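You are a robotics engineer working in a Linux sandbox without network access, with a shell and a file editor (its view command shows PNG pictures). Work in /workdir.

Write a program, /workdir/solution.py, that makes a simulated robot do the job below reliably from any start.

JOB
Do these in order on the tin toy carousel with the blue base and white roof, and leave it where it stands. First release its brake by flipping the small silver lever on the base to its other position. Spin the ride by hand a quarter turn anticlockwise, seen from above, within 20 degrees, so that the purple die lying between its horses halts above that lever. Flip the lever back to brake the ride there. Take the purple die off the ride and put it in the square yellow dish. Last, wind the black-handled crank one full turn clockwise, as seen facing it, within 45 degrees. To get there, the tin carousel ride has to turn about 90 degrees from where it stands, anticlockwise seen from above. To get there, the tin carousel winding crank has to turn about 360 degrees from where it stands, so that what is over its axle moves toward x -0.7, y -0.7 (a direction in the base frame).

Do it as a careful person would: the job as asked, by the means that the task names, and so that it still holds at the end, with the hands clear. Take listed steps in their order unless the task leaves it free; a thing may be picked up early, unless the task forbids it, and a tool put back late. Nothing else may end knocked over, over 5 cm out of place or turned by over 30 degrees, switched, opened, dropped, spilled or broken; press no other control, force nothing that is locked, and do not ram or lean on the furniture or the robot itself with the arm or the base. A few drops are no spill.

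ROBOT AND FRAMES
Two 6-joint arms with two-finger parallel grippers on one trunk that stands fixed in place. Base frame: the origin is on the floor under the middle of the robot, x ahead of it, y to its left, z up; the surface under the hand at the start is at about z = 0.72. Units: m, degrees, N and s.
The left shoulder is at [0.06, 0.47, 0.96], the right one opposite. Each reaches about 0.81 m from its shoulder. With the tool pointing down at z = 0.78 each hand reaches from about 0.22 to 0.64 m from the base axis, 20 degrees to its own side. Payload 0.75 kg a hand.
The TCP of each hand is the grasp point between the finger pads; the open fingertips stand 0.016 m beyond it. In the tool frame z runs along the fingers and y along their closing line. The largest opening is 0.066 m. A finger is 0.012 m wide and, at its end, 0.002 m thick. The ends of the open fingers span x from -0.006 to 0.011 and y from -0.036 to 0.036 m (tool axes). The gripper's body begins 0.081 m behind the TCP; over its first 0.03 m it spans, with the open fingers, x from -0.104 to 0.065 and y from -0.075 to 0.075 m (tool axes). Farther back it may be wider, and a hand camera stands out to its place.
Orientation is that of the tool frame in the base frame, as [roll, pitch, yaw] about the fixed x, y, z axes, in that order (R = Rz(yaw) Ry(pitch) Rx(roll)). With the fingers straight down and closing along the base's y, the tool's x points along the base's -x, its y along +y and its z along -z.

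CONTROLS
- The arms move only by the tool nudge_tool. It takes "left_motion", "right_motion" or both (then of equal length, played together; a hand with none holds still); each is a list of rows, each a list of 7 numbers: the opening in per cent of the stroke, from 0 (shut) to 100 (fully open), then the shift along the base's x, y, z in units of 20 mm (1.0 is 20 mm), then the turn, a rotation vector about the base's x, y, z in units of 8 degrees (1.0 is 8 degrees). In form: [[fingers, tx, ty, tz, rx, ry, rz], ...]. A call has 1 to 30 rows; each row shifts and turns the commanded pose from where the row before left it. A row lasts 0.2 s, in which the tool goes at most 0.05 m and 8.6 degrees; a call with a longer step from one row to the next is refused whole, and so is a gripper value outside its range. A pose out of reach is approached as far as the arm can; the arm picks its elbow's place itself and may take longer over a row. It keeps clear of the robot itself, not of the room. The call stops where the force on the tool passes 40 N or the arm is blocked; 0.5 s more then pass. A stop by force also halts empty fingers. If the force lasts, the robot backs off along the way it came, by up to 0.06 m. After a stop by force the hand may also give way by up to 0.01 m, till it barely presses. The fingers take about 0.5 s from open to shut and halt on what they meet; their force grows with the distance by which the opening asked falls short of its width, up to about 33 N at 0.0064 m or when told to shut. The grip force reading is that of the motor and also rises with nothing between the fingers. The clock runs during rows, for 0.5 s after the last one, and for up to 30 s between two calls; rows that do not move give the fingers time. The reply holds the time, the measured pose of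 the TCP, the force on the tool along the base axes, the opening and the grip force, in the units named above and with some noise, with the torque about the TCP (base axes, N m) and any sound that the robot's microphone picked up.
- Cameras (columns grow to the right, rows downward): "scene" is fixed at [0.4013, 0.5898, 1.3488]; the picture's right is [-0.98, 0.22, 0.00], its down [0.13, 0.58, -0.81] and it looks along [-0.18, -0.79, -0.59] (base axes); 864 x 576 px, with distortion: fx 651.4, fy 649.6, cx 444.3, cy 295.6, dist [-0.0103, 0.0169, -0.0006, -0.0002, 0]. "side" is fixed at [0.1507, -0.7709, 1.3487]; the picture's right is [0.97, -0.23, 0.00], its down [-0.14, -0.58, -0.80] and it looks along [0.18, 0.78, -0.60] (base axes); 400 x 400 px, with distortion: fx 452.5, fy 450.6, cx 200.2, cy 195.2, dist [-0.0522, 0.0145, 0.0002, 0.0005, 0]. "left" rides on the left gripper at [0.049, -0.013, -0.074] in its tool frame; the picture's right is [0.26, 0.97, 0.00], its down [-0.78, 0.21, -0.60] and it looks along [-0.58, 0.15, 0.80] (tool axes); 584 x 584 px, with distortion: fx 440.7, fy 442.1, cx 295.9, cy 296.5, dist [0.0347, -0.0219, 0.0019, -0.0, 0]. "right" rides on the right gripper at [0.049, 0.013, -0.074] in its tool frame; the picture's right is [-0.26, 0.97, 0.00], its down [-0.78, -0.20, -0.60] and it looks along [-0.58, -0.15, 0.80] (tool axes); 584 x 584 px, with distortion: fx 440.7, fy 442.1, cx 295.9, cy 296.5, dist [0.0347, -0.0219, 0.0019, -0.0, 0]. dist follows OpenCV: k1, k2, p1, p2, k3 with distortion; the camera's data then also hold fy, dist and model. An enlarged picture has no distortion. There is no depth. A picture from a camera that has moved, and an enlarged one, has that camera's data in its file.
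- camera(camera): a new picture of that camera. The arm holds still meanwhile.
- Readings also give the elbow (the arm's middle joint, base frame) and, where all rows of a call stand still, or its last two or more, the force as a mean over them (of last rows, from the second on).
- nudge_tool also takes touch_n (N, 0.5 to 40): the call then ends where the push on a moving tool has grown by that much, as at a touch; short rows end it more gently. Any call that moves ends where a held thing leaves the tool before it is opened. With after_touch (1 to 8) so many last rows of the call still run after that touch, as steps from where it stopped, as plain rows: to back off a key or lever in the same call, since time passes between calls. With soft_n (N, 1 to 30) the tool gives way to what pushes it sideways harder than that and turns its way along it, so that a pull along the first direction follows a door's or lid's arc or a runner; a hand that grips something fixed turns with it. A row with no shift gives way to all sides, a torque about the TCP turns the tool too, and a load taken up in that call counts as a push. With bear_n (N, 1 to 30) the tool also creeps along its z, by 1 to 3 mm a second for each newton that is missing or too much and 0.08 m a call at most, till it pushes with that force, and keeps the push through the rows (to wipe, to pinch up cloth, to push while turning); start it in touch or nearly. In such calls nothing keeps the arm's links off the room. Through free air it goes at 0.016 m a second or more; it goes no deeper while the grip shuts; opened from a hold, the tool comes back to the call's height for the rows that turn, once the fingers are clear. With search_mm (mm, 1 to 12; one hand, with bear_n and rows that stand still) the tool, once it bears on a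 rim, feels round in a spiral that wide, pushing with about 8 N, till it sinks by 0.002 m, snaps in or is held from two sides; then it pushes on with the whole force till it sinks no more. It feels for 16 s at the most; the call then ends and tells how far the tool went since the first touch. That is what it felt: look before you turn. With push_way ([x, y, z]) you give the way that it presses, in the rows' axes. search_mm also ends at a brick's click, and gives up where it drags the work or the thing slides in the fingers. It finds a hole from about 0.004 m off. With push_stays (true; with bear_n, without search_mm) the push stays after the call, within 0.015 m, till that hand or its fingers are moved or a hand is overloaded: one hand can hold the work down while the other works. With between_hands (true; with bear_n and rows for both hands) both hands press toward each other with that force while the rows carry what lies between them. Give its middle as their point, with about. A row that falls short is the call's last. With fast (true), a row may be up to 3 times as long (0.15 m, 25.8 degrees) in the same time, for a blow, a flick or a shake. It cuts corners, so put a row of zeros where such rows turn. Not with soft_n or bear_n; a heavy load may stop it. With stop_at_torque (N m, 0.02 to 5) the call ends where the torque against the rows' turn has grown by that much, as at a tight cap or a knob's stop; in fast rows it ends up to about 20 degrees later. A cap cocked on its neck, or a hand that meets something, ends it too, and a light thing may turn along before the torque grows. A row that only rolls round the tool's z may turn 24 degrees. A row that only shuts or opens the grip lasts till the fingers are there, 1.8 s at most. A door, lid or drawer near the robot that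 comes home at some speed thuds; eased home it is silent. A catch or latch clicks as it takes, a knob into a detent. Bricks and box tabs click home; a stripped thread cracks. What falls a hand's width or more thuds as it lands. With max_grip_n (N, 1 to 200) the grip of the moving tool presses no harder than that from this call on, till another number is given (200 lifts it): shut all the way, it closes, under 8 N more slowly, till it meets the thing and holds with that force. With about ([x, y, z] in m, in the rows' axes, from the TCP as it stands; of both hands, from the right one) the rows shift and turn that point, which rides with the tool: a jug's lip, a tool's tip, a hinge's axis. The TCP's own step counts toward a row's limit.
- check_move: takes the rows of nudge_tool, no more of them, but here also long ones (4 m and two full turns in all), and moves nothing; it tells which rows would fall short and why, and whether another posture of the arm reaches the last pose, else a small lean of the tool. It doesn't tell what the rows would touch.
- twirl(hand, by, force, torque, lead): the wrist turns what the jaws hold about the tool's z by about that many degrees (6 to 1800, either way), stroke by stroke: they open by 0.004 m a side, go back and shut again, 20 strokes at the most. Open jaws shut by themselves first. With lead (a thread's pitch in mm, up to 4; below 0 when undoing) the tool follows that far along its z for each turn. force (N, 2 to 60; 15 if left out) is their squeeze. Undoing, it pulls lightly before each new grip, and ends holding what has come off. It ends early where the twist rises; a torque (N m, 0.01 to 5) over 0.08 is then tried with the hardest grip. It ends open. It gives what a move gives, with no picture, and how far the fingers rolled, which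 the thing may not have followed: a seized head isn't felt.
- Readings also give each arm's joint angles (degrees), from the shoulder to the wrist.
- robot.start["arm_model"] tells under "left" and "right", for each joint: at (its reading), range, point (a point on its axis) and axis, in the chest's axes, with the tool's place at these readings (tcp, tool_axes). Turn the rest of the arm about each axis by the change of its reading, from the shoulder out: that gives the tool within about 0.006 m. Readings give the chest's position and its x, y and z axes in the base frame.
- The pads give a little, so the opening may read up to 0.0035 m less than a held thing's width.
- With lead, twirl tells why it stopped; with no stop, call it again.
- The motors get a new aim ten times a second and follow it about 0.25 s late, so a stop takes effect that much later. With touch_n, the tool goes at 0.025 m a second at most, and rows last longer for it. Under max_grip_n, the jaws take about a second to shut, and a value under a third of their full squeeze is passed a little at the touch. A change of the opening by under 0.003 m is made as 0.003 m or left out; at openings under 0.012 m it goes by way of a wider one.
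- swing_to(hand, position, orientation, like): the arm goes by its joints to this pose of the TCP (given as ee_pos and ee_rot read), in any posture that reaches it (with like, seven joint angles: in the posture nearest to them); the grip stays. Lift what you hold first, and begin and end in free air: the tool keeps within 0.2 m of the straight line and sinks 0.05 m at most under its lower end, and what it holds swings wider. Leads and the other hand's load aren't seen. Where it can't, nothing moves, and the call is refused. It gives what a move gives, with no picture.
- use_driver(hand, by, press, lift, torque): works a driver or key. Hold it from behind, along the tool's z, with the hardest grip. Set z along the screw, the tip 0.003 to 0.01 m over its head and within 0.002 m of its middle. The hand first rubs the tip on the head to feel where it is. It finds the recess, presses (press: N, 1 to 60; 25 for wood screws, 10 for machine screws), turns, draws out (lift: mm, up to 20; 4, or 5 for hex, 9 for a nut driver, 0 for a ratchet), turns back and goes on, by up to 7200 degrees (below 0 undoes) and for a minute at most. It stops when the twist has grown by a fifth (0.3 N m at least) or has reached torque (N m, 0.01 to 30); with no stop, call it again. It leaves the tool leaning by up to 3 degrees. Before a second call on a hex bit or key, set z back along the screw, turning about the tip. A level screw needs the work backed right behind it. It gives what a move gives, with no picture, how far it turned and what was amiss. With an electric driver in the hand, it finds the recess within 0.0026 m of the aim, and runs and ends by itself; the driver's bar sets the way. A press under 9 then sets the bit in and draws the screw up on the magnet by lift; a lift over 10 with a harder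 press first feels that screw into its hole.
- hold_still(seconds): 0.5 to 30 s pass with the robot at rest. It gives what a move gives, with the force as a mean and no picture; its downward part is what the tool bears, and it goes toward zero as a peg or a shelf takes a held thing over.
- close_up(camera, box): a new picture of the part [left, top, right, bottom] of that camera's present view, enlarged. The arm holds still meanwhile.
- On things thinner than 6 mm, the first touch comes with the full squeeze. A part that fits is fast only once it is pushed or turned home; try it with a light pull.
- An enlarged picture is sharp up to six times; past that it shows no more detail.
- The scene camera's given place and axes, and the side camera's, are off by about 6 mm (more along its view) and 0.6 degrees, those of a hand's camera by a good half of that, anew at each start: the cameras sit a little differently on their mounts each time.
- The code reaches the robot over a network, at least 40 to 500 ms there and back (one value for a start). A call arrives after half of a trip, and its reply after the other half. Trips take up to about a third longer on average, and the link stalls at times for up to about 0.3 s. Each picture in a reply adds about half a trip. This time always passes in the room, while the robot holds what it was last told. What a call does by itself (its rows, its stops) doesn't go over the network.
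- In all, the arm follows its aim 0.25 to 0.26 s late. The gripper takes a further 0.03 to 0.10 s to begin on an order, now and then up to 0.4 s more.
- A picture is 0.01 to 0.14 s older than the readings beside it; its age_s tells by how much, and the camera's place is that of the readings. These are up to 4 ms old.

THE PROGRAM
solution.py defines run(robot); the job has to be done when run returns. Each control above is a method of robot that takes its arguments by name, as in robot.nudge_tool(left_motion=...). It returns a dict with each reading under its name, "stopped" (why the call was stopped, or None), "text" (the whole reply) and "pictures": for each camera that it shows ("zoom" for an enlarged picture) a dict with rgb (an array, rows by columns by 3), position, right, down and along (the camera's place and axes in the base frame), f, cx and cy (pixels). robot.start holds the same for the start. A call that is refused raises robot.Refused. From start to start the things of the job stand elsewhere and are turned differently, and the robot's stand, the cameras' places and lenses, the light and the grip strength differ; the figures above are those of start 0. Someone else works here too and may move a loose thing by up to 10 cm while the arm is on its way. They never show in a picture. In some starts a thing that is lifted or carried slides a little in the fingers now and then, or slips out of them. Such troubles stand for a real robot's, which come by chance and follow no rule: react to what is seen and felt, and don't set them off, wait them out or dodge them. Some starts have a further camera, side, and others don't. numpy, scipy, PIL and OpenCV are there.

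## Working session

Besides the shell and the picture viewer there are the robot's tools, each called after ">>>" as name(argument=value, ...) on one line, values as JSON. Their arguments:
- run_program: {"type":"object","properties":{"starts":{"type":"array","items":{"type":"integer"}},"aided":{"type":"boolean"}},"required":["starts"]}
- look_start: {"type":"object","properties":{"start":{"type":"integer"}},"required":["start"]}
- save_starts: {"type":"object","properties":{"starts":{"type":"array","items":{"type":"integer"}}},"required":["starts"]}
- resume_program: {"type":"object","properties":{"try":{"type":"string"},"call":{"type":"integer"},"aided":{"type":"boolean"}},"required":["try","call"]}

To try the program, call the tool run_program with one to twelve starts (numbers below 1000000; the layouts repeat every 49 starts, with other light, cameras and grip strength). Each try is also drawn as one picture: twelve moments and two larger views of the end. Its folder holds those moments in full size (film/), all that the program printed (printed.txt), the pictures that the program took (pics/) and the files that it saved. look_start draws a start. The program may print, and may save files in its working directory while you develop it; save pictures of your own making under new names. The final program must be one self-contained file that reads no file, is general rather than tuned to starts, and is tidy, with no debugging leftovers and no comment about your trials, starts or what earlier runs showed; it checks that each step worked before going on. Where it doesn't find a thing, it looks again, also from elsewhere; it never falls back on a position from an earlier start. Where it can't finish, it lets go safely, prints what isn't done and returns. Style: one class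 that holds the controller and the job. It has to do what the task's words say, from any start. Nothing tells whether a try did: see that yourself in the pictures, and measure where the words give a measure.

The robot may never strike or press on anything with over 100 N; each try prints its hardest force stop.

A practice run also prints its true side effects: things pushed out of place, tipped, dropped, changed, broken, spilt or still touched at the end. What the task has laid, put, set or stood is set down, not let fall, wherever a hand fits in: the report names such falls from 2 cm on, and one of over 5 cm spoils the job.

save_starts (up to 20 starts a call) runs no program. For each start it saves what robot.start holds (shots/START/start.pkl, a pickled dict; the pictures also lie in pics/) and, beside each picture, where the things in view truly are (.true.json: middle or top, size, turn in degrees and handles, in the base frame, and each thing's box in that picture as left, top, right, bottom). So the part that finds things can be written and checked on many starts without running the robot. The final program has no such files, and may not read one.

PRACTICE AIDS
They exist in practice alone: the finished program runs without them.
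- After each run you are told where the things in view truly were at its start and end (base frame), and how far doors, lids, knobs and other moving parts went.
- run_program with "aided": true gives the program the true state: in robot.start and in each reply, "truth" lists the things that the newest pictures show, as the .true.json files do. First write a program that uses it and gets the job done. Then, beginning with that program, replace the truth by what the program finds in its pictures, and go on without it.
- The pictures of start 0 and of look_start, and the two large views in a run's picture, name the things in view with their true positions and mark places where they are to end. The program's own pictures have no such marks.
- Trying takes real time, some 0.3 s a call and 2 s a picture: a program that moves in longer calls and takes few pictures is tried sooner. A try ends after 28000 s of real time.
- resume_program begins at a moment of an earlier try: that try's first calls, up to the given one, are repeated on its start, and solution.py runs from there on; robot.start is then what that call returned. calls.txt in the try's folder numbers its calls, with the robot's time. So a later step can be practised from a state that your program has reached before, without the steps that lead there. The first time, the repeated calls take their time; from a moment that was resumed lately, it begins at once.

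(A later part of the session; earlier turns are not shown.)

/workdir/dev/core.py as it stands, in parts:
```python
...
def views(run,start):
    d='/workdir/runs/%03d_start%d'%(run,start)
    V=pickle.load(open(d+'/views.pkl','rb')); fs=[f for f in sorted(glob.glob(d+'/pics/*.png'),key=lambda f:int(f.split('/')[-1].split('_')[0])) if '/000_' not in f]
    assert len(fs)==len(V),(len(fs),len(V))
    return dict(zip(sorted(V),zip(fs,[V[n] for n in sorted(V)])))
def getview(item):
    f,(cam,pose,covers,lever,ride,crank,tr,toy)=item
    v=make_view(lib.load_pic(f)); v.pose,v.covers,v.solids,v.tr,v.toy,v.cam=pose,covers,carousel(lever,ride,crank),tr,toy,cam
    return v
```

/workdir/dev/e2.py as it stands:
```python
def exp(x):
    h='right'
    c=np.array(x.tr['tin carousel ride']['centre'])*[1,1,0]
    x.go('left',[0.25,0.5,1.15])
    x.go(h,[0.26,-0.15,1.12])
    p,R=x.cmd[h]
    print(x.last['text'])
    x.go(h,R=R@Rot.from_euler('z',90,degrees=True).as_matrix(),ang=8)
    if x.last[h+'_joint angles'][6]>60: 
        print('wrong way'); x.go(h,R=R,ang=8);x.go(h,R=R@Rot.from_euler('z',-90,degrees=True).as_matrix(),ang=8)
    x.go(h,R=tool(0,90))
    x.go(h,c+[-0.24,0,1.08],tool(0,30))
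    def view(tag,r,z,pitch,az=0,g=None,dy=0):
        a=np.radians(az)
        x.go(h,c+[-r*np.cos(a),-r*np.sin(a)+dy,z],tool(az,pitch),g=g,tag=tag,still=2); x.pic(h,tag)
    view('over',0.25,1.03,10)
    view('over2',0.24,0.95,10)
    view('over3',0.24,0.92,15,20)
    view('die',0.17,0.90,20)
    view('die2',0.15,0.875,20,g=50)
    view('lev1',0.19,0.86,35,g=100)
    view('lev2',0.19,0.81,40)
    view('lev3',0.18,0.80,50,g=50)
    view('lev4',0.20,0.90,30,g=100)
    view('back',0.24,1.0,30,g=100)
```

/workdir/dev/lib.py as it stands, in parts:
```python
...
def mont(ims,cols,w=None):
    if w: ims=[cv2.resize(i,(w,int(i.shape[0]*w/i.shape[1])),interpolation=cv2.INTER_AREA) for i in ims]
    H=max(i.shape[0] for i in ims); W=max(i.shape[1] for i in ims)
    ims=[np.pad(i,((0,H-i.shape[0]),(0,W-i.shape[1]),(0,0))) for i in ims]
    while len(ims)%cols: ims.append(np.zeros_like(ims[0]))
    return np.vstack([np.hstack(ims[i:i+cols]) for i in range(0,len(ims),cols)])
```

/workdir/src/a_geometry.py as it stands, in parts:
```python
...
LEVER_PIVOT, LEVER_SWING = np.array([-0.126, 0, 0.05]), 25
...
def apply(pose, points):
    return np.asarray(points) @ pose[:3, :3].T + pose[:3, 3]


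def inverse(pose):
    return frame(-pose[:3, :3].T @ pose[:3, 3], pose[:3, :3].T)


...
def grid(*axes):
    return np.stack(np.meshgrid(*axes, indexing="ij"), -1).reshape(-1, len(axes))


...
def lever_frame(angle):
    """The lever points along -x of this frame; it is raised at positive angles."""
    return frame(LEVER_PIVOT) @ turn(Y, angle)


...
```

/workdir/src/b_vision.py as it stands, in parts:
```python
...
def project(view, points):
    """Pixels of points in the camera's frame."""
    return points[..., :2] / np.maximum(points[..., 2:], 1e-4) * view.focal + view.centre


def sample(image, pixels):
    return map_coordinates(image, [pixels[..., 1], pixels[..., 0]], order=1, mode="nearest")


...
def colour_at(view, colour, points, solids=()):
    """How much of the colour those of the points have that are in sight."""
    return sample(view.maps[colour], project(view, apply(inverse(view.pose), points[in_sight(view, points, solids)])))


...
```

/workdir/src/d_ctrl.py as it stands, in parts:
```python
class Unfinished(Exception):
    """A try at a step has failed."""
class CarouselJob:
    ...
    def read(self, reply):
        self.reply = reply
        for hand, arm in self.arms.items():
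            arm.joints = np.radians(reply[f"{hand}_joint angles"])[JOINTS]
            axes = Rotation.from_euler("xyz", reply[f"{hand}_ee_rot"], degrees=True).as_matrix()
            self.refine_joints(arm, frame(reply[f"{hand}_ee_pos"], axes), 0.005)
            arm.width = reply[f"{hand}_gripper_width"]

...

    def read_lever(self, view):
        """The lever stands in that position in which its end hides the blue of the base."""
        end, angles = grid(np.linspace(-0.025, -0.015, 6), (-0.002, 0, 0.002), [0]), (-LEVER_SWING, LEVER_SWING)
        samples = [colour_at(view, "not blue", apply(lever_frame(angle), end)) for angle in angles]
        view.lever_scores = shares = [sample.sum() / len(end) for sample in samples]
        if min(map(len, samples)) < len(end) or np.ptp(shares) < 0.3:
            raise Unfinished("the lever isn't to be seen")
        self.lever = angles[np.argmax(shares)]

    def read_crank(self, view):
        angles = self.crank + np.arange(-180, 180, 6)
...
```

```bash
cd /workdir/src; cat a_geometry.py b_vision.py; cat ../dev/t29.py; cat ../dev/core.py
```

```text
"""Works a tin toy carousel: brake off, quarter turn, brake on, die into the dish, one turn of the crank.

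Outline models of the things are fitted to the pictures. Each fit of a hand's picture also refines that
arm's joint offsets, so that the moves are planned for where the fingers truly are.
Lengths are in metres; joint angles are in radians, all other angles in degrees.
"""
from itertools import islice
from types import SimpleNamespace

import cv2
import numpy as np
from scipy.ndimage import map_coordinates
from scipy.optimize import least_squares
from scipy.spatial import ConvexHull, cKDTree
from scipy.spatial.transform import Rotation

HANDS = ("left", "right")
JOINTS = [0, 1, 3, 4, 5, 6]
STROKE, PAD_X, TIP_Z = 0.066, 0.003, 0.016
LINK_R, ROBOT_STAND = 0.04, ((-1, -1, 0), (0.185, 1, 0.83))
X, Y, Z = np.eye(3)

# The carousel in its own frame: origin on the table under its axis, lever toward -x.
TABLE_Z = 0.72
DRUM_R, RIM_R, DECK_R, ROOF_R, COLUMN_R = 0.1234, 0.1277, 0.1142, 0.1256, 0.014
RIM_Z, DECK_Z, ROOF_Z, APEX_Z = 0.106, 0.114, 0.2362, 0.3104
HORSE_R, HORSE_AZIMUTHS, HORSE_COLOURS = 0.08, (45, 135, 225, 315), ((135, "yellow"), (225, "white"))
LEVER_PIVOT, LEVER_SWING = np.array([-0.126, 0, 0.05]), 25
CRANK_AZIMUTH, CRANK_Z, CRANK_THROW = 135, 0.055, 0.036
HANDLE_R, HANDLE_SPAN = 0.0107, (0.148, 0.192)
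DIE_SIDE = 0.018
DISH_SIDE, DISH_HEIGHT, DISH_FLOOR = 0.12, 0.025, 0.003


# ---------------------------------------------------------------- geometry

def frame(position=(0, 0, 0), axes=np.eye(3)):
    pose = np.eye(4)
    pose[:3, :3], pose[:3, 3] = axes, position
    return pose


def turn(axis, degrees):
    return frame(axes=Rotation.from_rotvec(np.radians(degrees) * axis).as_matrix())


def apply(pose, points):
    return np.asarray(points) @ pose[:3, :3].T + pose[:3, 3]


def inverse(pose):
    return frame(-pose[:3, :3].T @ pose[:3, 3], pose[:3, :3].T)


def displaced(pose, step):
    """The pose shifted by step[:3] and turned about its own origin by the rotation vector step[3:6]."""
    return frame(pose[:3, 3] + step[:3], Rotation.from_rotvec(step[3:6]).as_matrix() @ pose[:3, :3])


def step_between(start, end):
    return np.r_[end[:3, 3] - start[:3, 3], Rotation.from_matrix(end[:3, :3] @ start[:3, :3].T).as_rotvec()]


def polar(radius, azimuth, z=0.0):
    return np.array([radius * np.cos(np.radians(azimuth)), radius * np.sin(np.radians(azimuth)), z])


def azimuth_of(point):
    return np.degrees(np.arctan2(point[1], point[0]))


def wrapped(degrees, period=360):
    return (degrees + period / 2) % period - period / 2


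def tool_pose(position, heading, pitch, roll=0):
    """Fingers toward the heading and pitched down; the hand's camera is on top at roll 0, below at 180."""
    return frame(position) @ turn(Z, heading) @ turn(Y, 90 + pitch) @ turn(Z, 180 + roll)


def pad_pose(point, heading, pitch, roll, depth):
    """The tool pose that has the point midway between the pads, that far behind the fingertips."""
    return tool_pose(point, heading, pitch, roll) @ frame((-PAD_X, 0, depth - TIP_Z))


def pad_point(pose, depth):
    return apply(pose, (PAD_X, 0, TIP_Z - depth))


def grid(*axes):
    return np.stack(np.meshgrid(*axes, indexing="ij"), -1).reshape(-1, len(axes))


def box(low, high):
    return grid(*zip(low, high))


def prism(radius, bottom, top, sides, top_radius=None):
    return np.array([polar(r, 360 * (k + 0.5) / sides, z) for k in range(sides)
                     for r, z in ((radius, bottom), (top_radius or radius, top))])


def placed(pose, solids):
    return [(colour, apply(pose, corners)) for colour, corners in solids]


# ---------------------------------------------------------------- shapes: lists of (colour, convex corners)

BASE = [("blue", prism(DRUM_R, 0, 0.1013, 48)), ("yellow", prism(RIM_R, 0.1013, RIM_Z, 48)),
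        ("red", prism(DECK_R, 0.108, DECK_Z, 48)), (None, prism(COLUMN_R, DECK_Z, ROOF_Z, 12))]
RIDE = [("red", prism(ROOF_R, ROOF_Z, 0.2518, 12)), ("white", prism(0.1203, 0.2518, APEX_Z, 12, 0.011))]
HORSE = [("not red", prism(0.02, DECK_Z, 0.12, 16)), (None, box((-0.008, -0.03, 0.122), (0.008, 0.022, 0.185)))]
RIDE += [part for azimuth in HORSE_AZIMUTHS for part in placed(turn(Z, azimuth) @ frame(HORSE_R * X), HORSE)]
LEVER = [("not blue", box((-0.0275, -0.005, -0.0025), (0, 0.005, 0.0025)))]
DIE = [("purple", np.concatenate([box(-half, half) for half in 0.49 * DIE_SIDE - 0.0013 * (1 - np.eye(3))]))]
SCREEN = [(None, np.r_[prism(0.14, 0, 0.26, 16), [(0, 0, 0.33)]])]
DISH = [("yellow", box((-DISH_SIDE / 2, -DISH_SIDE / 2, 0), (DISH_SIDE / 2, DISH_SIDE / 2, DISH_HEIGHT)))]
CRANK = [("brown", apply(frame(-CRANK_THROW * Z) @ turn(Y, 90), prism(HANDLE_R, *HANDLE_SPAN, 16))),
         (None, box((0.143, -0.005, -CRANK_THROW), (0.152, 0.005, 0.005))),
         (None, apply(turn(Y, 90), prism(0.007, DRUM_R, 0.148, 8)))]


def lever_frame(angle):
    """The lever points along -x of this frame; it is raised at positive angles."""
    return frame(LEVER_PIVOT) @ turn(Y, angle)


def crank_frame(angle):
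    """The axle points out along x of this frame; the handle hangs at 0 and the angle counts clockwise."""
    return turn(Z, CRANK_AZIMUTH) @ frame(CRANK_Z * Z) @ turn(X, -angle)


def carousel(lever, ride, crank):
    return BASE + placed(turn(Z, ride), RIDE) + placed(lever_frame(lever), LEVER) + placed(crank_frame(crank), CRANK)


def unlit(solids):
    """The solids as things that only hide others."""
    return [(None, corners) for _, corners in solids]


def fingers(width, margin=0.0):
    tip = grid((-0.001 - margin, 0.0086 + margin), (-0.0002 - margin, 0.0018 + margin), [0.016 + margin])
    root = grid((-0.022 - 2 * margin, 0.022 + 4 * margin), (0.0054 - margin, 0.0274 + margin), [-0.047])
    return [("dark", (np.r_[tip, root] + width / 2 * Y) * [1, side, 1]) for side in (1, -1)]


# ---------------------------------------------------------------- pictures

def make_view(picture):
    """A picture without distortion, with one map for each colour that an outline can have."""
    matrix = np.array([[picture["f"], 0, picture["cx"]], [0, picture.get("fy", picture["f"]), picture["cy"]], [0, 0, 1]])
    rgb = np.ascontiguousarray(picture["rgb"])
    if "dist" in picture:
        lookup = cv2.initUndistortRectifyMap(matrix, np.array(picture["dist"], float), None, matrix,
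                                             rgb.shape[1::-1], cv2.CV_32FC1)
        rgb = cv2.remap(rgb, *lookup, cv2.INTER_LINEAR, borderMode=cv2.BORDER_REPLICATE)
    smooth = cv2.GaussianBlur(rgb.astype(np.float32), (0, 0), 0.8)
    r, g, b = cv2.split(smooth)
    top, low = smooth.max(2) + 15, smooth.min(2)

    def ramp(value, start, end):
        return np.clip((value - start) / (end - start), 0, 1)

    maps = {"red": ramp((r - np.maximum(g, b)) / top, 0.15, 0.5),
            "yellow": ramp((np.minimum(r, g) - b) / top, 0.15, 0.5),
            "blue": ramp(np.minimum(b - r, 2.5 * (b - g)) / top, 0.1, 0.45),
            "purple": ramp(np.minimum(1.8 * (r - g), b - g) / top, 0.03, 0.25),
            "brown": ramp((r - g) / top, -0.12, 0.1),
            "white": ramp(2 * low - top, 0, 120),
            "dark": np.clip(1.6 - np.log(top / 35) - 2.5 * (top - 15 - low) / top, 0, 1.5)}
    maps.update({"not red": 1 - maps["red"], "not blue": 1 - maps["blue"]})
    axes = Rotation.from_matrix(np.c_[picture["right"], picture["down"], picture["along"]]).as_matrix()
    pose = frame(picture["position"], axes)
    return SimpleNamespace(rgb=rgb, maps=maps, given_pose=pose, pose=pose, covers=[],
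                           focal=np.diag(matrix)[:2], centre=matrix[:2, 2], size=np.array(rgb.shape[1::-1]))


def project(view, points):
    """Pixels of points in the camera's frame."""
    return points[..., :2] / np.maximum(points[..., 2:], 1e-4) * view.focal + view.centre


def sample(image, pixels):
    return map_coordinates(image, [pixels[..., 1], pixels[..., 0]], order=1, mode="nearest")


def hidden(points, hulls):
    """Which points in the camera's frame lie behind one of the hulls."""
    result = np.zeros(len(points), bool)
    end = 1 - 0.003 / np.linalg.norm(points, axis=1)
    for hull in hulls:
        slope = points @ hull.equations[:, :3].T
        crossing = -hull.equations[:, 3] / np.where(slope == 0, 1e-12, slope)
        result |= np.where(slope < 0, crossing, 0).max(1) < np.minimum(np.where(slope > 0, crossing, 1).min(1), end)
    return result


def outlines(view, solids, spacing=7):
    """Visible outline points of each coloured solid (camera frame), some pixels apart, with outward normals."""
    hulls = [ConvexHull(corners) for _, corners in solids + view.covers]
    for index, (colour, corners) in enumerate(solids):
        if colour is None:
            continue
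        hull = hulls[index]
        front = hull.equations[:, 3] > 0
        face, side = np.nonzero(front[:, None] & ~front[hull.neighbors])
        first, second = hull.simplices[face, (side + 1) % 3], hull.simplices[face, (side + 2) % 3]
        length = np.linalg.norm(project(view, corners[first]) - project(view, corners[second]), axis=1)
        counts = np.clip(np.round(length / spacing), 1, 30).astype(int)
        share = np.concatenate([[]] + [(np.arange(n) + 0.5) / n for n in counts])
        mix = np.zeros((len(share), len(corners)))
        first, second = np.repeat(first, counts), np.repeat(second, counts)
        mix[np.arange(len(share)), first], mix[np.arange(len(share)), second] = 1 - share, share
        points = mix @ corners
        pixels = project(view, points)
        seen = (points[:, 2] > 0.02) & (pixels > 5).all(1) & (pixels < view.size - 6).all(1)
        seen &= ~hidden(points, hulls[:index] + hulls[index + 1:])
        if seen.any():
            planes = np.cross(corners[first[seen]], corners[second[seen]])
            normals = planes[:, :2] * -np.sign(planes @ corners.mean(0))[:, None]
            yield SimpleNamespace(index=index, colour=colour, mix=mix[seen], points=points[seen], pixels=pixels[seen],
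                                  normals=normals / np.linalg.norm(normals, axis=1, keepdims=True))


def find_edges(view, solids, reach):
    """The outlines, each point with the pixel where its colour ends, looked for within reach pixels."""
    edges = list(outlines(view, solids))
    steps = np.arange(-reach - 4.0, reach + 5)
    for edge in edges:
        profile = sample(view.maps[edge.colour], edge.pixels[:, None] + steps[:, None] * edge.normals[:, None])
        windows = np.lib.stride_tricks.sliding_window_view(profile, 9, axis=1)
        contrast = windows[..., :4].mean(2) - windows[..., 5:].mean(2)
        best = np.argmax(contrast * (1 - 0.3 * np.abs(steps[4:-4]) / reach), 1)
        rows = np.arange(len(best))
        window = windows[rows, best]
        inner, outer = window[:, :2].mean(1, keepdims=True), window[:, -2:].mean(1, keepdims=True)
        shift = steps[4:-4][best] - 4.5 + np.clip((window - outer) / np.maximum(inner - outer, 1e-3), 0, 1).sum(1)
        edge.pixels, edge.found = edge.pixels + shift[:, None] * edge.normals, contrast[rows, best] > 0.35
    return edges


def fit(view, build, guess, prior, covariance, reaches):
    """Fits the values of build(values), a list of solids in the camera's frame, to the picture's edges."""
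    def misses(values):
        solids = build(values)
        return np.concatenate([[]] + [((project(view, e.mix @ solids[e.index][1]) - e.pixels) * e.normals).sum(1)
                                      for e in edges])

    values, belief = np.array(guess, float), np.linalg.inv(covariance)
    for reach in reaches:
        edges = find_edges(view, build(values), reach)
        found = np.concatenate([[]] + [edge.found for edge in edges])
        scale = max(1, reach / 5)
        miss = misses(values)
        slopes = np.array([(misses(values + step) - miss) / 1e-5 for step in 1e-5 * np.eye(len(values))]).T
        for _ in range(5):
            weights = found / (9 * (scale ** 2 + miss ** 2))
            information = slopes.T @ (slopes * weights[:, None])
            values -= np.linalg.solve(information + belief, slopes.T @ (weights * miss) + belief @ (values - prior))
            miss = misses(values)
    hits = found * (np.abs(miss) < 2)
    return SimpleNamespace(values=values, information=information, points=len(hits), hits=hits.sum(),
                           match=hits.sum() / max(1, len(hits)), scatter=np.abs(miss) @ hits / max(1, hits.sum()))


def shift_scores(view, solids, shifts, gap, spacing=14):
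    """How well the outlines meet their colours' edges, to gap pixels, for each shift (camera frame)."""
    total, count, blurred = np.zeros(len(shifts)), 0, {}
    for edge in outlines(view, solids, spacing):
        if edge.colour not in blurred:
            blurred[edge.colour] = cv2.GaussianBlur(view.maps[edge.colour], (0, 0), gap / 2)
        pixels = project(view, edge.points + shifts[:, None])
        inner, outer = (sample(blurred[edge.colour], pixels + side * gap * edge.normals) for side in (-1, 1))
        total += (inner - outer).clip(-0.3, 0.8).sum(1)
        count += len(edge.points)
    return total / max(count, 8)


def scan(view, build, values, gap=3):
    """The outline's score for each of the values; build(value) gives solids in the frame of the view's pose."""
    return np.array([shift_scores(view, placed(inverse(view.pose), build(value)), np.zeros((1, 3)), gap, 5)[0]
                     for value in values])


def in_sight(view, points, solids=()):
    """Which of the points the picture shows, in front of the solids."""
    points = apply(inverse(view.pose), points)
    hulls = [ConvexHull(corners) for _, corners in placed(inverse(view.pose), solids) + view.covers]
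    pixels = project(view, points)
    return (points[:, 2] > 0.02) & (pixels > 3).all(1) & (pixels < view.size - 4).all(1) & ~hidden(points, hulls)


def colour_at(view, colour, points, solids=()):
    """How much of the colour those of the points have that are in sight."""
    return sample(view.maps[colour], project(view, apply(inverse(view.pose), points[in_sight(view, points, solids)])))


def patches(view, colour, gap, screens):
    """The convex outlines of the largest patches of a colour, bridging gaps and leaving out the screens."""
    mask = cv2.medianBlur(np.uint8(view.maps[colour] > 0.5), 3)
    for _, corners in placed(inverse(view.pose), screens):
        if corners[:, 2].min() > 0.02:
            cv2.fillConvexPoly(mask, cv2.convexHull(np.int32(project(view, corners))), 0)
    mask = cv2.morphologyEx(mask, cv2.MORPH_CLOSE, np.ones((gap // 2 * 2 + 1,) * 2, np.uint8))
    found = [cv2.convexHull(line) for line in cv2.findContours(mask, cv2.RETR_EXTERNAL, cv2.CHAIN_APPROX_SIMPLE)[0]]
    return sorted(found, key=cv2.contourArea, reverse=True)[:30]


def spot(view, shape, height, allowed, screens=(), least_share=0.25):
    """The pose of a square thing that lies flat at that height and at an allowed place, or None.

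    How far a patch of its colour extends in each direction is compared with how far its corners would.
    """
    colour, corners = shape[0]
    ways = np.array([polar(1, azimuth)[:2] for azimuth in range(0, 360, 10)])
    gap = int(np.clip(0.002 * view.focal[0] / (view.pose[2, 3] - height), 3, 15))

    def pose(values):
        return frame((*values[:2], height)) @ turn(Z, 1000 * values[2])

    def image(values):
        return project(view, apply(inverse(view.pose) @ pose(values), corners))

    def misses(values, seen=True):
        return ((image(values) @ ways.T).max(0) - extent) / tolerance * seen

    best, best_score = None, 0.0
    for patch in patches(view, colour, gap, screens):
        ray = view.pose[:3, :3] @ np.r_[(patch[:, 0].mean(0) - view.centre) / view.focal, 1]
        depth = (height + corners[:, 2].mean() - view.pose[2, 3]) / min(ray[2], -1e-3)
        guess = np.r_[(view.pose[:3, 3] + depth * ray)[:2], 0]
        area = cv2.contourArea(cv2.convexHull(np.float32(image(guess))))
        if depth < 0.03 or not allowed(pose(guess)[:3, 3]) or not least_share < cv2.contourArea(patch) / area < 1.5:
            continue
        extent, tolerance = (patch[:, 0] @ ways.T).max(0) + 0.8, 0.7 + 0.025 * np.sqrt(area)
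        for yaw in (0, 0.022, 0.045, 0.067):
            values, seen = guess + (0, 0, yaw), True
            for _ in range(2):
                values = least_squares(misses, values, loss="cauchy", x_scale=0.01, args=(seen,), max_nfev=25).x
                seen = in_sight(view, apply(pose(values), corners), screens)[(image(values) @ ways.T).argmax(0)]
            miss = misses(values)
            score = np.sum(seen / (1 + miss ** 2)) / (0.5 * len(ways) + 0.5 * seen.sum())
            if miss.min() > -3 and score > max(best_score, 0.35):
                best, best_score = pose(values), score
    view.score = best_score
    return best
from core import *
for run,s in ((17,0),(21,0),(21,5),(21,17),(20,19)):
    V=views(run,s); j=job(s); out=[]
    for n in V:
        cam,pose,_,lever,*_=V[n][1]
        if cam=='right' and 0.3<np.linalg.norm(pose[:3,3]-polar(0.08,165,0.09))<0.37 and pose[2,3]<0.3 and n-1 in V:
            v=getview(V[n])
            if v.focal[0]>500: continue
            try: j.read_lever(v)
            except Unfinished: out.append('!!')
            out.append('%d:%d %.2f %.2f'%(n,v.tr['tin carousel brake lever']['now'],*v.lever_scores))
    print(run,s,' | '.join(out))
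import sys,pickle,numpy as np
src=''.join(open('/workdir/src/'+f).read() for f in sys.argv_files) if hasattr(sys,'argv_files') else ''.join(open('/workdir/src/'+f).read() for f in ('a_geometry.py','b_vision.py','c_kin.py','d_ctrl.py','f_job.py'))
exec(compile(src,'core','exec'))
np.set_printoptions(precision=4,suppress=True,linewidth=190)
import lib
def job(s,place=True):
    j=CarouselJob(SimpleNamespace(start=lib.load_start(s)))
    if place: j.state[:2]=lib.truth(s)['tin carousel ride']['centre'][:2]
    return j
import glob
def views(run,start):
    d='/workdir/runs/%03d_start%d'%(run,start)
    V=pickle.load(open(d+'/views.pkl','rb')); fs=[f for f in sorted(glob.glob(d+'/pics/*.png'),key=lambda f:int(f.split('/')[-1].split('_')[0])) if '/000_' not in f]
    assert len(fs)==len(V),(len(fs),len(V))
    return dict(zip(sorted(V),zip(fs,[V[n] for n in sorted(V)])))
def getview(item):
    f,(cam,pose,covers,lever,ride,crank,tr,toy)=item
    v=make_view(lib.load_pic(f)); v.pose,v.covers,v.solids,v.tr,v.toy,v.cam=pose,covers,carousel(lever,ride,crank),tr,toy,cam
    return v
```

```bash
cd /workdir/src; cat c_kin.py x_debug.py e2.py e0.py mk.sh; cat ../dev/tr.sh; cat ../dev/vv.py; cd ../dev; python t29.py
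```

```text
# ---------------------------------------------------------------- kinematics

def make_arm(start, hand):
    model = start["arm_model"][hand]
    chest = frame(start["chest position"], Rotation.from_matrix(np.array(start["chest axes"]).T).as_matrix())
    axes = np.array(model["axis"])[JOINTS] @ chest[:3, :3].T
    axes /= np.linalg.norm(axes, axis=1, keepdims=True)
    tool = chest @ frame(model["tcp"], Rotation.from_matrix(np.array(model["tool_axes"]).T).as_matrix())
    return SimpleNamespace(hand=hand, zero=np.radians(model["at"])[JOINTS], limits=np.radians(model["range"])[JOINTS],
                           points=apply(chest, np.array(model["point"])[JOINTS]), axes=axes, tool=tool,
                           cross=np.array([np.cross(np.eye(3), axis) for axis in axes]))


def chain(arm, joints):
    """The tool's pose, and a point on each joint's axis and that axis."""
    angles = (joints - arm.zero)[:, None, None]
    turns = np.eye(3) + np.sin(angles) * arm.cross + (1 - np.cos(angles)) * (arm.cross @ arm.cross)
    rotation, shift, points, axes = np.eye(3), np.zeros(3), [], []
    for point, axis, joint_turn in zip(arm.points, arm.axes, turns):
        points.append(rotation @ point + shift)
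        axes.append(rotation @ axis)
        rotation = rotation @ joint_turn
        shift = points[-1] - rotation @ point
    return frame(shift, rotation) @ arm.tool, np.array(points), np.array(axes)


def forward(arm, joints):
    return chain(arm, joints)[0]


def solve(arm, pose, seed):
    """The joints near the seed that give the pose, or None."""
    joints, weights = np.array(seed, float), np.repeat([1, 0.2], 3)
    for _ in range(40):
        tool, points, axes = chain(arm, joints)
        error = step_between(tool, pose) * weights
        if np.linalg.norm(error) < 2e-5:
            inside = (joints > arm.limits[:, 0] + 0.02).all() and (joints < arm.limits[:, 1] - 0.02).all()
            return joints if inside else None
        slopes = np.c_[np.cross(axes, tool[:3, 3] - points), axes].T * weights[:, None]
        step = slopes.T @ np.linalg.solve(slopes @ slopes.T + 1e-6 * np.eye(6), error)
        joints += step * min(1, 0.3 / np.abs(step).max())
    return None


def straight(start, end, spacing=0.01):
    """Poses along the straight line from start (left out) to end."""
    step = step_between(start, end)
    count = int(max(np.linalg.norm(step[:3]), 0.2 * np.linalg.norm(step[3:])) / spacing) + 1
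    return [displaced(start, step * k / count) for k in range(1, count + 1)]


def track(arm, poses, joints):
    """Joints that follow the poses from the given ones on without a jump, or None."""
    path = [joints]
    for pose in poses:
        path.append(solve(arm, pose, path[-1]))
        if path[-1] is None or np.abs(path[-1] - path[-2]).max() > 0.35:
            return None
    return path[1:]


def postures(arm, pose):
    """The sets of joints, elbow up, that give the pose: one for each way of bending the wrist."""
    wrist = apply(pose @ inverse(arm.tool), arm.points[4])
    joints = np.array([np.radians(azimuth_of(wrist - arm.points[1])) * arm.axes[0, 2], 0.3, 1.7, 0, 0, 0])
    for _ in range(8):
        _, points, axes = chain(arm, joints)
        slopes = np.cross(axes[:3], points[4] - points[:3]).T
        joints[:3] += np.linalg.lstsq(slopes, wrist - points[4], rcond=None)[0].clip(-0.5, 0.5)
    if np.linalg.norm(wrist - points[4]) > 0.002:
        return []
    bend = np.arccos(np.clip(forward(arm, joints)[:3, 2] @ pose[:3, 2], -1, 1))
    found = []
    for way in (1, -1):
        seed = np.r_[joints[:3], 0, way * bend, 0]
        for joint, tool_axis in ((3, 2), (5, 0)):
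            tool, _, axes = chain(arm, seed)
            seed[joint] = signed_angle(tool[:3, tool_axis], pose[:3, tool_axis], axes[joint])
        found.append(solve(arm, pose, seed))
    return [joints for joints in found if joints is not None]


def signed_angle(first, second, axis):
    return np.arctan2(np.cross(first, second) @ axis, first @ second - (first @ axis) * (second @ axis))


# ---------------------------------------------------------------- clearance

def shell(low, high, spacing=0.012):
    """Points on the faces of a box."""
    points = grid(*[np.linspace(a, b, int((b - a) / spacing) + 2) for a, b in zip(low, high)])
    return points[(np.isclose(points, low) | np.isclose(points, high)).any(1)]


HAND_BODY = np.r_[shell((-0.025, -0.075, -0.105), (0.025, 0.075, -0.078)),
                  shell((-0.104, -0.025, -0.125), (-0.025, 0.025, -0.085)),
                  shell((0.025, -0.03, -0.1), (0.066, 0.03, -0.07)),
                  shell((-0.04, -0.035, -0.2), (0.03, 0.035, -0.105), 0.02)]


def finger_points(width):
    """Points on the edges of both fingers."""
    back = np.linspace(0, 0.094, 20)
    xs = [np.interp(back, (0, 0.063), ends) for ends in ((-0.004, -0.028), (0.003, 0), (0.01, 0.028))]
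    ys = [width / 2 + np.interp(back, (0, 0.063), ends) for ends in ((0, 0), (0.002, 0.0274))]
    return np.concatenate([np.c_[x, side * y, 0.016 - back] for x in xs for y in ys for side in (1, -1)])


def link_points(arm, joints):
    """Points along the middle of the arm from above the elbow to the wrist."""
    points = chain(arm, joints)[1]
    return np.r_[np.linspace(points[1], points[2], 4)[2:], np.linspace(points[2], points[4], 12)]


def box_distance(points, low, high):
    beyond = np.maximum(np.array(low) - points, points - np.array(high))
    return np.linalg.norm(beyond.clip(0), axis=-1) + beyond.max(-1).clip(None, 0)


def carousel_distance(points, crank):
    """Distances from the drum, the column, the roof and the crank; points in the carousel's frame."""
    section = np.c_[np.hypot(points[:, 0], points[:, 1]), points[:, 2]]
    cone = np.maximum((section - (ROOF_R, 0.2518)) @ (0.46, 0.89), box_distance(section, (-1, ROOF_Z), (ROOF_R, 0.32)))
    parts = [box_distance(section, (-1, -1), (DRUM_R, RIM_Z)), box_distance(section, (-1, 0.1), (RIM_R, RIM_Z)),
             box_distance(section, (-1, 0), (DECK_R, DECK_Z)), box_distance(section, (-1, 0), (COLUMN_R, ROOF_Z)), cone]
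    if crank is not None:
        local = apply(inverse(crank_frame(crank)), points)
        parts += [box_distance(local, corners.min(0), corners.max(0)) for _, corners in CRANK]
    return np.min(parts, 0)


def horse_distance(points, ride):
    """Distances from the horses with their feet and poles; points in the carousel's frame."""
    parts = []
    for azimuth in HORSE_AZIMUTHS:
        local = apply(inverse(turn(Z, ride + azimuth) @ frame(HORSE_R * X)), points)
        section = np.c_[np.hypot(local[:, 0], local[:, 1]), local[:, 2]]
        parts += [box_distance(section, (-1, 0), (0.02, 0.12)), box_distance(section, (-1, 0), (0.002, ROOF_Z)),
                  box_distance(local, (-0.009, -0.021, 0), (0.009, 0.025, 0.168)),
                  box_distance(local, (-0.007, -0.036, 0.168), (0.007, -0.008, 0.193))]
    return np.min(parts, 0)



# ================================================================ debug
import pickle,time,traceback
np.set_printoptions(precision=4,suppress=True,linewidth=170)
LOG=open('trace.txt','w')
def say(*a): print(*a,file=LOG,flush=True)
def draw(view,solids,im=None):
    if im is None: im=view.rgb[:,:,::-1].copy()
    sol=placed(inverse(view.pose),[(c or 'x',v) for c,v in solids])
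    for e in outlines(view,sol,3):
        for u in e.pixels.round().astype(int): im[u[1],u[0]]=(0,255,0) if e.colour!='x' else (255,255,0)
    return im
class Spy:
    def __init__(s,robot):
        s.r=robot; s.start=robot.start; s.Refused=robot.Refused; s.tr={}; s.n=0; s.log=[]; s.keep(robot.start)
    def keep(s,r):
        for t in r.get('truth',[]): s.tr[t['name']]=t
    def __getattr__(s,k):
        def call(**kw):
            try: r=getattr(s.r,k)(**kw)
            except s.Refused as e: say('   REFUSED',k,str(e)[:300]); raise
            s.n+=1; s.keep(r)
            s.log.append((k,kw,{a:b for a,b in r.items() if a!='pictures'}))
            if r.get('stopped'): say('   STOPPED',s.n,r['stopped'][:110])
            if r.get('heard'): say('   HEARD',s.n,r['heard'])
            return r
        return call
    def truth(s):
        try: return '| T lev %.0f ride %.1f crank %.0f c %s y %.0f'%(s.tr['tin carousel brake lever']['now'],s.tr['tin carousel ride']['now'],s.tr['tin carousel winding crank']['now'],s.tr['tin carousel ride']['centre'][:2],s.tr['tin carousel']['yaw']+135)
        except KeyError: return ''
class Dev(CarouselJob):
    def __init__(s,robot):
        s.views={}; s.last_view=None
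        super().__init__(Spy(robot))
    def take_view(s,camera):
        v=super().take_view(camera); s.last_view=v; v.n=s.robot.n; s.views[v.n]=(camera,v.pose,v.covers,s.lever,s.ride,s.crank,dict(s.robot.tr),s.toy()); s.snap(v); return v
    def look(s,arm,**k):
        before=s.tool(arm)
        try: return super().look(arm,**k)
        finally:
            w=s.last_view; d=step_between(before,s.tool(arm)); s.views[w.n]=(arm.hand,w.pose,w.covers,s.lever,s.ride,s.crank,dict(s.robot.tr),s.toy())
            say(' look',s.robot.n,arm.hand[0],'m %.2f h %d'%(w.result.match,w.result.hits),'jump',(d[:3]*1e3).round(1),'%.1f'%np.degrees(np.linalg.norm(d[3:])),'ride %.1f crank %.0f yaw %.1f'%(s.ride,s.crank,s.state[3]),s.robot.truth())
            s.snap(w)
    def read_lever(s,v):
        try: super().read_lever(v)
        finally: say('  parts lever',s.lever,np.round(v.lever_scores,2),'ride %.2f/%.2f'%(v.ride_scores.max(),np.median(v.ride_scores)),np.round(v.quarter_scores,1))
    def read_crank(s,v):
        try: super().read_crank(v)
        finally: say('  parts Crank %.2f/%.2f'%(v.crank_scores.max(),np.median(v.crank_scores)),'ride %.2f/%.2f'%(v.ride_scores.max(),np.median(v.ride_scores)),np.round(v.quarter_scores,1))
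    def spot_die(s,v,near=None):
        d=super().spot_die(v,near); t=s.robot.tr.get('game die')
        if d is None: say('  die none',v.n)
        else:
            say('  die',v.n,(d[:3,3]*1e3).round(1),'yaw %.0f sc %.2f'%(azimuth_of(d[:3,0])%90,v.score),'' if t is None else 'T %s yaw %.0f'%((apply(inverse(s.truetoy()),t['centre'])*1e3).round(0),(t['yaw']-s.state[3])%90)); s.snap(v,placed(d,DIE))
        return d
    def spot_dish(s,v):
        d=super().spot_dish(v); t=s.robot.tr.get('finished badge dish')
        if d is None: say('  dish none',v.n)
        else: say('  dish',v.n,(d[:3,3]*1e3).round(1),'' if t is None else 'T %s'%(apply(inverse(s.truetoy()),t['centre'])*1e3).round(0)); s.snap(v,placed(d,DISH))
        return d
    def close_up(s,view,*a):
        v=super().close_up(view,*a); s.last_view=v; v.n=s.robot.n; s.views[v.n]=(view.camera,v.pose,v.covers,s.lever,s.ride,s.crank,dict(s.robot.tr),s.toy()); s.snap(v); return v
    def truetoy(s):
        try: return frame((*s.robot.tr['tin carousel ride']['centre'][:2],TABLE_Z))@turn(Z,s.robot.tr['tin carousel']['yaw']+135)
        except KeyError: return s.toy()
    def shows_dish(s,v,d):
        r=super().shows_dish(v,d); say('  overlap',v.n,r,'%d/%d'%v.overlap); s.snap(v,placed(d,DISH)); return r
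    def choose(s,arm,plans):
        t=time.process_time(); p=super().choose(arm,plans)
        say('  plan',arm.hand[0],len(plans),'%.1fs'%(time.process_time()-t),None if p is None else '%s merit %.1f score %.1f q %s'%(np.array(getattr(p,'name',())),p.merit*1e3,p.score*1e3,np.degrees(p.joints).round()))
        return p
    def glide(s,arm,pose,*a,**k):
        n=s.robot.n
        try: super().glide(arm,pose,*a,**k)
        finally: say('  glide',n,s.robot.n,arm.hand[0],'err',(step_between(pose,s.tool(arm))[:3]*1e3).round(1),s.forces(arm),s.robot.truth())
    def follow(s,arm,poses,pushes=None):
        r=super().follow(arm,poses,pushes)
        if pushes is not None: say('  push',s.robot.n,arm.hand[0],'%.0f'%np.linalg.norm(pushes[-1]),'err',(step_between(poses[-1],s.tool(arm))[:3]*1e3).round(0),s.forces(arm),s.robot.truth())
        return r
    def grip(s,arm,*a,**k):
        super().grip(arm,*a,**k); say('  grip',s.robot.n,arm.hand[0],s.forces(arm))
    def forces(s,arm): return 'F %s w %.1f g %.0f'%(np.round(s.reply[arm.hand+'_force']),arm.width*1e3,s.reply[arm.hand+'_grip_force'])
    def note(s,*w):
        if w[0]=='step': say('STEP',s.robot.n,w[1])
        else: say('     ',w[0],'%.0f'%s.crank,np.round(w[1:],1),'hold',np.round(s.reply['right_force']))
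    def recover(s):
        say('SETBACK',s.robot.n,traceback.format_exc().strip().split('\n')[-1]); super().recover()
        if s.robot.n>420: s.setbacks=9
    def snap(s,w,extra=()):
        w.extra=getattr(w,'extra',[])+list(extra)
        im=draw(w,s.solids()+w.extra)
        cv2.putText(im,'%d'%w.n,(5,25),0,0.8,(0,255,255),2); cv2.imwrite('v%03d.jpg'%w.n,im)
def run(robot):
    j=Dev(robot)
    try: exp(j)
    finally: pickle.dump(j.robot.log,open('log.pkl','wb')); pickle.dump(j.views,open('views.pkl','wb')); print('cpu %.0f'%time.process_time())
def exp(j):
    j.wind_crank=lambda: True
    j.run()
def exp(j): j.run()
#!/bin/bash
cd /workdir/src; cat a_geometry.py b_vision.py c_kin.py d_ctrl.py f_job.py x_debug.py $1 > ../solution.py; python -m py_compile ../solution.py
#!/bin/bash
# tr.sh RUN START [from-step] [to-step]
f=$(printf "/workdir/runs/%03d_start%s/trace.txt" $1 $2)
if [ -n "$3" ]; then sed -n "/STEP.*$3/,/STEP.*${4:-zzzz}/p" $f; else cat $f; fi | sed -E 's/ +/ /g; s/\. / /g; s/\.\]/]/g; s/\[ /[/g; s/-0 /0 /g' | cut -c1-150
from lib import *
import sys,os
d=glob.glob(f'/workdir/runs/{int(sys.argv[1]):03d}_{os.environ.get("S","") and "start"+os.environ["S"] or "*"}')[0]
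fs=sorted(glob.glob(d+'/**/v[0-9]*.jpg',recursive=True))
if len(sys.argv)>4: fs=[f for f in fs if int(f.split('/v')[-1][:3]) in map(int,sys.argv[4:])]
w=int(sys.argv[3]); ims=[cv2.imread(f) for f in fs]
ims=[cv2.resize(i,(w,w*i.shape[0]//i.shape[1]),interpolation=cv2.INTER_AREA) for i in ims]
cv2.imwrite('/workdir/dev/o.png',mont(ims,int(sys.argv[2])))
17 0 13:0 1.00 0.67 | 50:50 0.06 0.98 | 68:50 0.06 0.98 | 83:50 0.07 0.99 | !! | 104:0 1.00 0.75 | !! | 108:0 1.00 0.75 | !! | 152:0 1.00 0.78 | !! | 187:0 1.00 0.79 | !! | 255:0 1.00 0.75
21 0 13:0 1.00 0.70 | 53:50 0.06 0.98 | 71:50 0.07 0.98 | !! | 96:0 1.00 0.73 | !! | 101:0 1.00 0.73 | !! | 107:0 1.00 0.76 | !! | 113:0 1.00 0.76
21 5 !! | 13:0 1.00 0.86 | 57:50 0.13 0.95 | 76:50 0.10 0.96 | 89:50 0.11 0.95 | !! | 110:0 1.00 0.87 | !! | 114:0 1.00 0.87 | !! | 211:0 1.00 0.78 | !! | 223:0 1.00 0.80 | !! | 234:0 1.00 0.83 | !! | 246:0 1.00 0.83
21 17 !! | 16:0 1.00 0.73 | 61:50 0.08 0.99 | 82:50 0.06 0.98 | 96:50 0.07 0.98 | !! | 115:0 1.00 0.86 | !! | 119:0 1.00 0.84 | !! | 123:0 1.00 0.81 | !! | 127:0 1.00 0.82 | !! | 131:0 1.00 0.83 | !! | 135:0 1.00 0.82 | !! | 139:0 1.00 0.84
20 19 !! | 15:0 1.00 0.98
```

```bash
cd /workdir/dev; cat > t30.py <<'EOF'
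from core import *
ims=[]
for run,s,ns in ((21,0,(13,53)),(21,5,(13,57)),(21,17,(16,61)),(20,19,(15,))):
    V=views(run,s)
    for n in ns:
        v=getview(V[n]); c=project(v,apply(inverse(v.pose),LEVER_PIVOT+(-0.012,0,0)))
        x,y=c.astype(int); h=40
        im=cv2.resize(v.rgb[y-h:y+h,x-h:x+h,::-1],None,fx=4,fy=4,interpolation=cv2.INTER_CUBIC)
        end=grid(np.linspace(-0.025, -0.015, 6), (-0.002, 0, 0.002), [0])
        for a,col in((-25,(0,0,255)),(25,(0,255,0))):
            for p in project(v,apply(inverse(v.pose)@lever_frame(a),end)):
                cv2.circle(im,tuple(((p-(x-h,y-h)+.5)*4).astype(int)),1,col,-1)
        ims.append(im)
cv2.imwrite('o.png',lib.mont(ims,4))
EOF
python t30.py
```

```text
(no output)
```

View /workdir/dev/o.png

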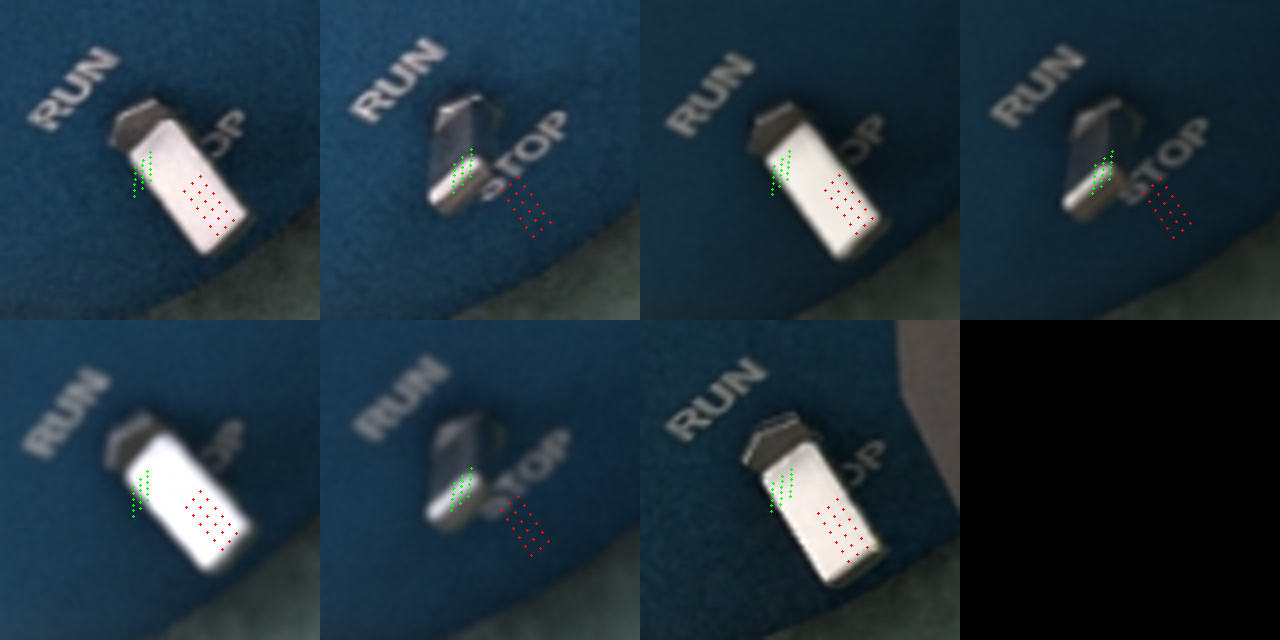

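```bash
cd /workdir/src; python - <<'EOF'
s=open('d_ctrl.py').read()
a=s.index('    def read_lever'); b=s.index('    def read_crank')
s=s[:a]+'''    def read_lever(self, view):
        """Seen from above, only the lowered lever hides the blue of the base at the place of the lowered end."""
        end = grid(np.linspace(-0.025, -0.017, 5), (-0.002, 0, 0.002), [0])
        samples = [colour_at(view, "not blue", apply(lever_frame(angle), end)) for angle in (-LEVER_SWING, LEVER_SWING)]
        view.lever_scores = lowered, raised = [sample.sum() / len(end) for sample in samples]
        if len(samples[0]) < len(end) or not (lowered > 0.7 or lowered < 0.4 < raised):
            raise Unfinished("the lever isn't to be seen")
        self.lever = -LEVER_SWING if lowered > 0.7 else LEVER_SWING

'''+s[b:]
open('d_ctrl.py','w').write(s)
EOF
./mk.sh e2.py; cd ../dev; python t29.py
```

```text
17 0 13:0 1.00 0.61 | 50:50 0.00 1.00 | 68:50 0.00 1.00 | 83:50 0.00 1.00 | 104:0 1.00 0.70 | 108:0 1.00 0.70 | 152:0 1.00 0.74 | 187:0 1.00 0.74 | 255:0 1.00 0.70
21 0 13:0 1.00 0.64 | 53:50 0.00 1.00 | 71:50 0.00 0.99 | 96:0 1.00 0.67 | 101:0 1.00 0.68 | 107:0 1.00 0.71 | 113:0 1.00 0.71
21 5 13:0 1.00 0.83 | 57:50 0.00 0.98 | 76:50 0.00 0.97 | 89:50 0.00 0.97 | 110:0 1.00 0.85 | 114:0 1.00 0.84 | 211:0 1.00 0.73 | 223:0 1.00 0.75 | 234:0 1.00 0.80 | 246:0 1.00 0.79
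21 17 16:0 1.00 0.68 | 61:50 0.00 1.00 | 82:50 0.00 1.00 | 96:50 0.00 1.00 | 115:0 1.00 0.83 | 119:0 1.00 0.81 | 123:0 1.00 0.77 | 127:0 1.00 0.79 | 131:0 1.00 0.80 | 135:0 1.00 0.78 | 139:0 1.00 0.80
20 19 15:0 1.00 0.98
```

>>> run_program(starts=[17,5], aided=true)

```text
start 17: the program ran to its end; ended at 373 s after 194 calls; force stops 0; side effects: none; picture: runs/022_start17/film.png
truly, at the start (base frame, m): tin carousel brake lever middle [0.38, 0.051, 0.763], turned to -0.0 degrees (shut 0.0, open 50.0); tin carousel ride middle [0.52, 0.05, 0.95], turned to 0.0 degrees (shut 0.0, open 360.0); game die middle [0.51, 0.074, 0.843], turned -145.0 degrees; finished badge dish middle [0.387, -0.341, 0.732], turned 43.0 degrees; tin carousel winding crank middle [0.404, 0.166, 0.744], turned to -0.0 degrees (shut 0.0, open 360.0); tin carousel middle [0.52, 0.05, 0.773], turned -135.0 degrees
truly, at the end (base frame, m): tin carousel brake lever middle [0.401, 0.041, 0.763], turned to -0.0 degrees (shut 0.0, open 50.0); tin carousel ride middle [0.541, 0.049, 0.95], turned to 102.9 degrees (shut 0.0, open 360.0); game die middle [0.547, 0.024, 0.843], turned -1.0 degrees; finished badge dish middle [0.387, -0.341, 0.732], turned 43.0 degrees; tin carousel winding crank middle [0.418, 0.157, 0.744], turned to 0.0 degrees (shut 0.0, open 360.0); toy truck middle [0.33, -0.51, 0.733], turned -140.0 degrees; toy robot middle [0.36, -0.67, 0.786], turned -90.0 degrees; soft dusting brush middle [0.48, -0.57, 0.74], turned -90.0 degrees
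truly, parts that move: tin carousel brake lever turns from 0 (shut) to 50 (open) degrees: -0 at the start, -0 to 50 on the way, -0 at the end; tin carousel ride turns from 0 (shut) to 360 (open) degrees: 0 at the start, -1.5 to 113.7 on the way, 102.9 at the end; tin carousel winding crank turns from 0 (shut) to 360 (open) degrees: -0 at the start, -0 to -0 on the way, 0 at the end
Setback in putting the die in the dish: the right hand is held back
Setback in putting the die in the dish: the die isn't in the fingers
Setback in putting the die in the dish: no hand gets at the die
Setback in putting the die in the dish: no hand gets at the die
Setback in putting the die in the dish: no hand gets at the die
Setback in putting the die in the dish: the die isn't in the fingers
Not done: putting the die in the dish, winding the crank
cpu 60

start 5: the program ran to its end; ended at 292 s after 204 calls; force stops 2, the hardest at 40 N; side effects: none; picture: runs/022_start5/film.png
truly, at the start (base frame, m): tin carousel brake lever middle [0.43, 0.101, 0.763], turned to -0.0 degrees (shut 0.0, open 50.0); tin carousel ride middle [0.57, 0.1, 0.95], turned to 0.0 degrees (shut 0.0, open 360.0); game die middle [0.552, 0.152, 0.843], turned 170.0 degrees; finished badge dish middle [0.457, -0.269, 0.732], turned 174.0 degrees; tin carousel winding crank middle [0.454, 0.216, 0.744], turned to -0.0 degrees (shut 0.0, open 360.0); tin carousel middle [0.57, 0.1, 0.773], turned -135.0 degrees
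truly, at the end (base frame, m): tin carousel brake lever middle [0.43, 0.101, 0.763], turned to -0.0 degrees (shut 0.0, open 50.0); tin carousel ride middle [0.57, 0.1, 0.95], turned to 90.0 degrees (shut 0.0, open 360.0); game die middle [0.458, -0.27, 0.733], turned -90.0 degrees; finished badge dish middle [0.458, -0.269, 0.732], turned 174.0 degrees; tin carousel winding crank middle [0.453, 0.216, 0.744], turned to -0.0 degrees (shut 0.0, open 360.0); toy truck middle [0.38, -0.46, 0.733], turned -140.0 degrees; toy robot middle [0.41, -0.62, 0.786], turned -90.0 degrees
truly, parts that move: tin carousel brake lever turns from 0 (shut) to 50 (open) degrees: -0 at the start, -0 to 50 on the way, -0 at the end; tin carousel ride turns from 0 (shut) to 360 (open) degrees: 0 at the start, -1.8 to 92.6 on the way, 90 at the end; tin carousel winding crank turns from 0 (shut) to 360 (open) degrees: -0 at the start, -0 to -0 on the way, -0 at the end
Setback in releasing the brake: the carousel isn't where it was
The job is done.
cpu 30
```

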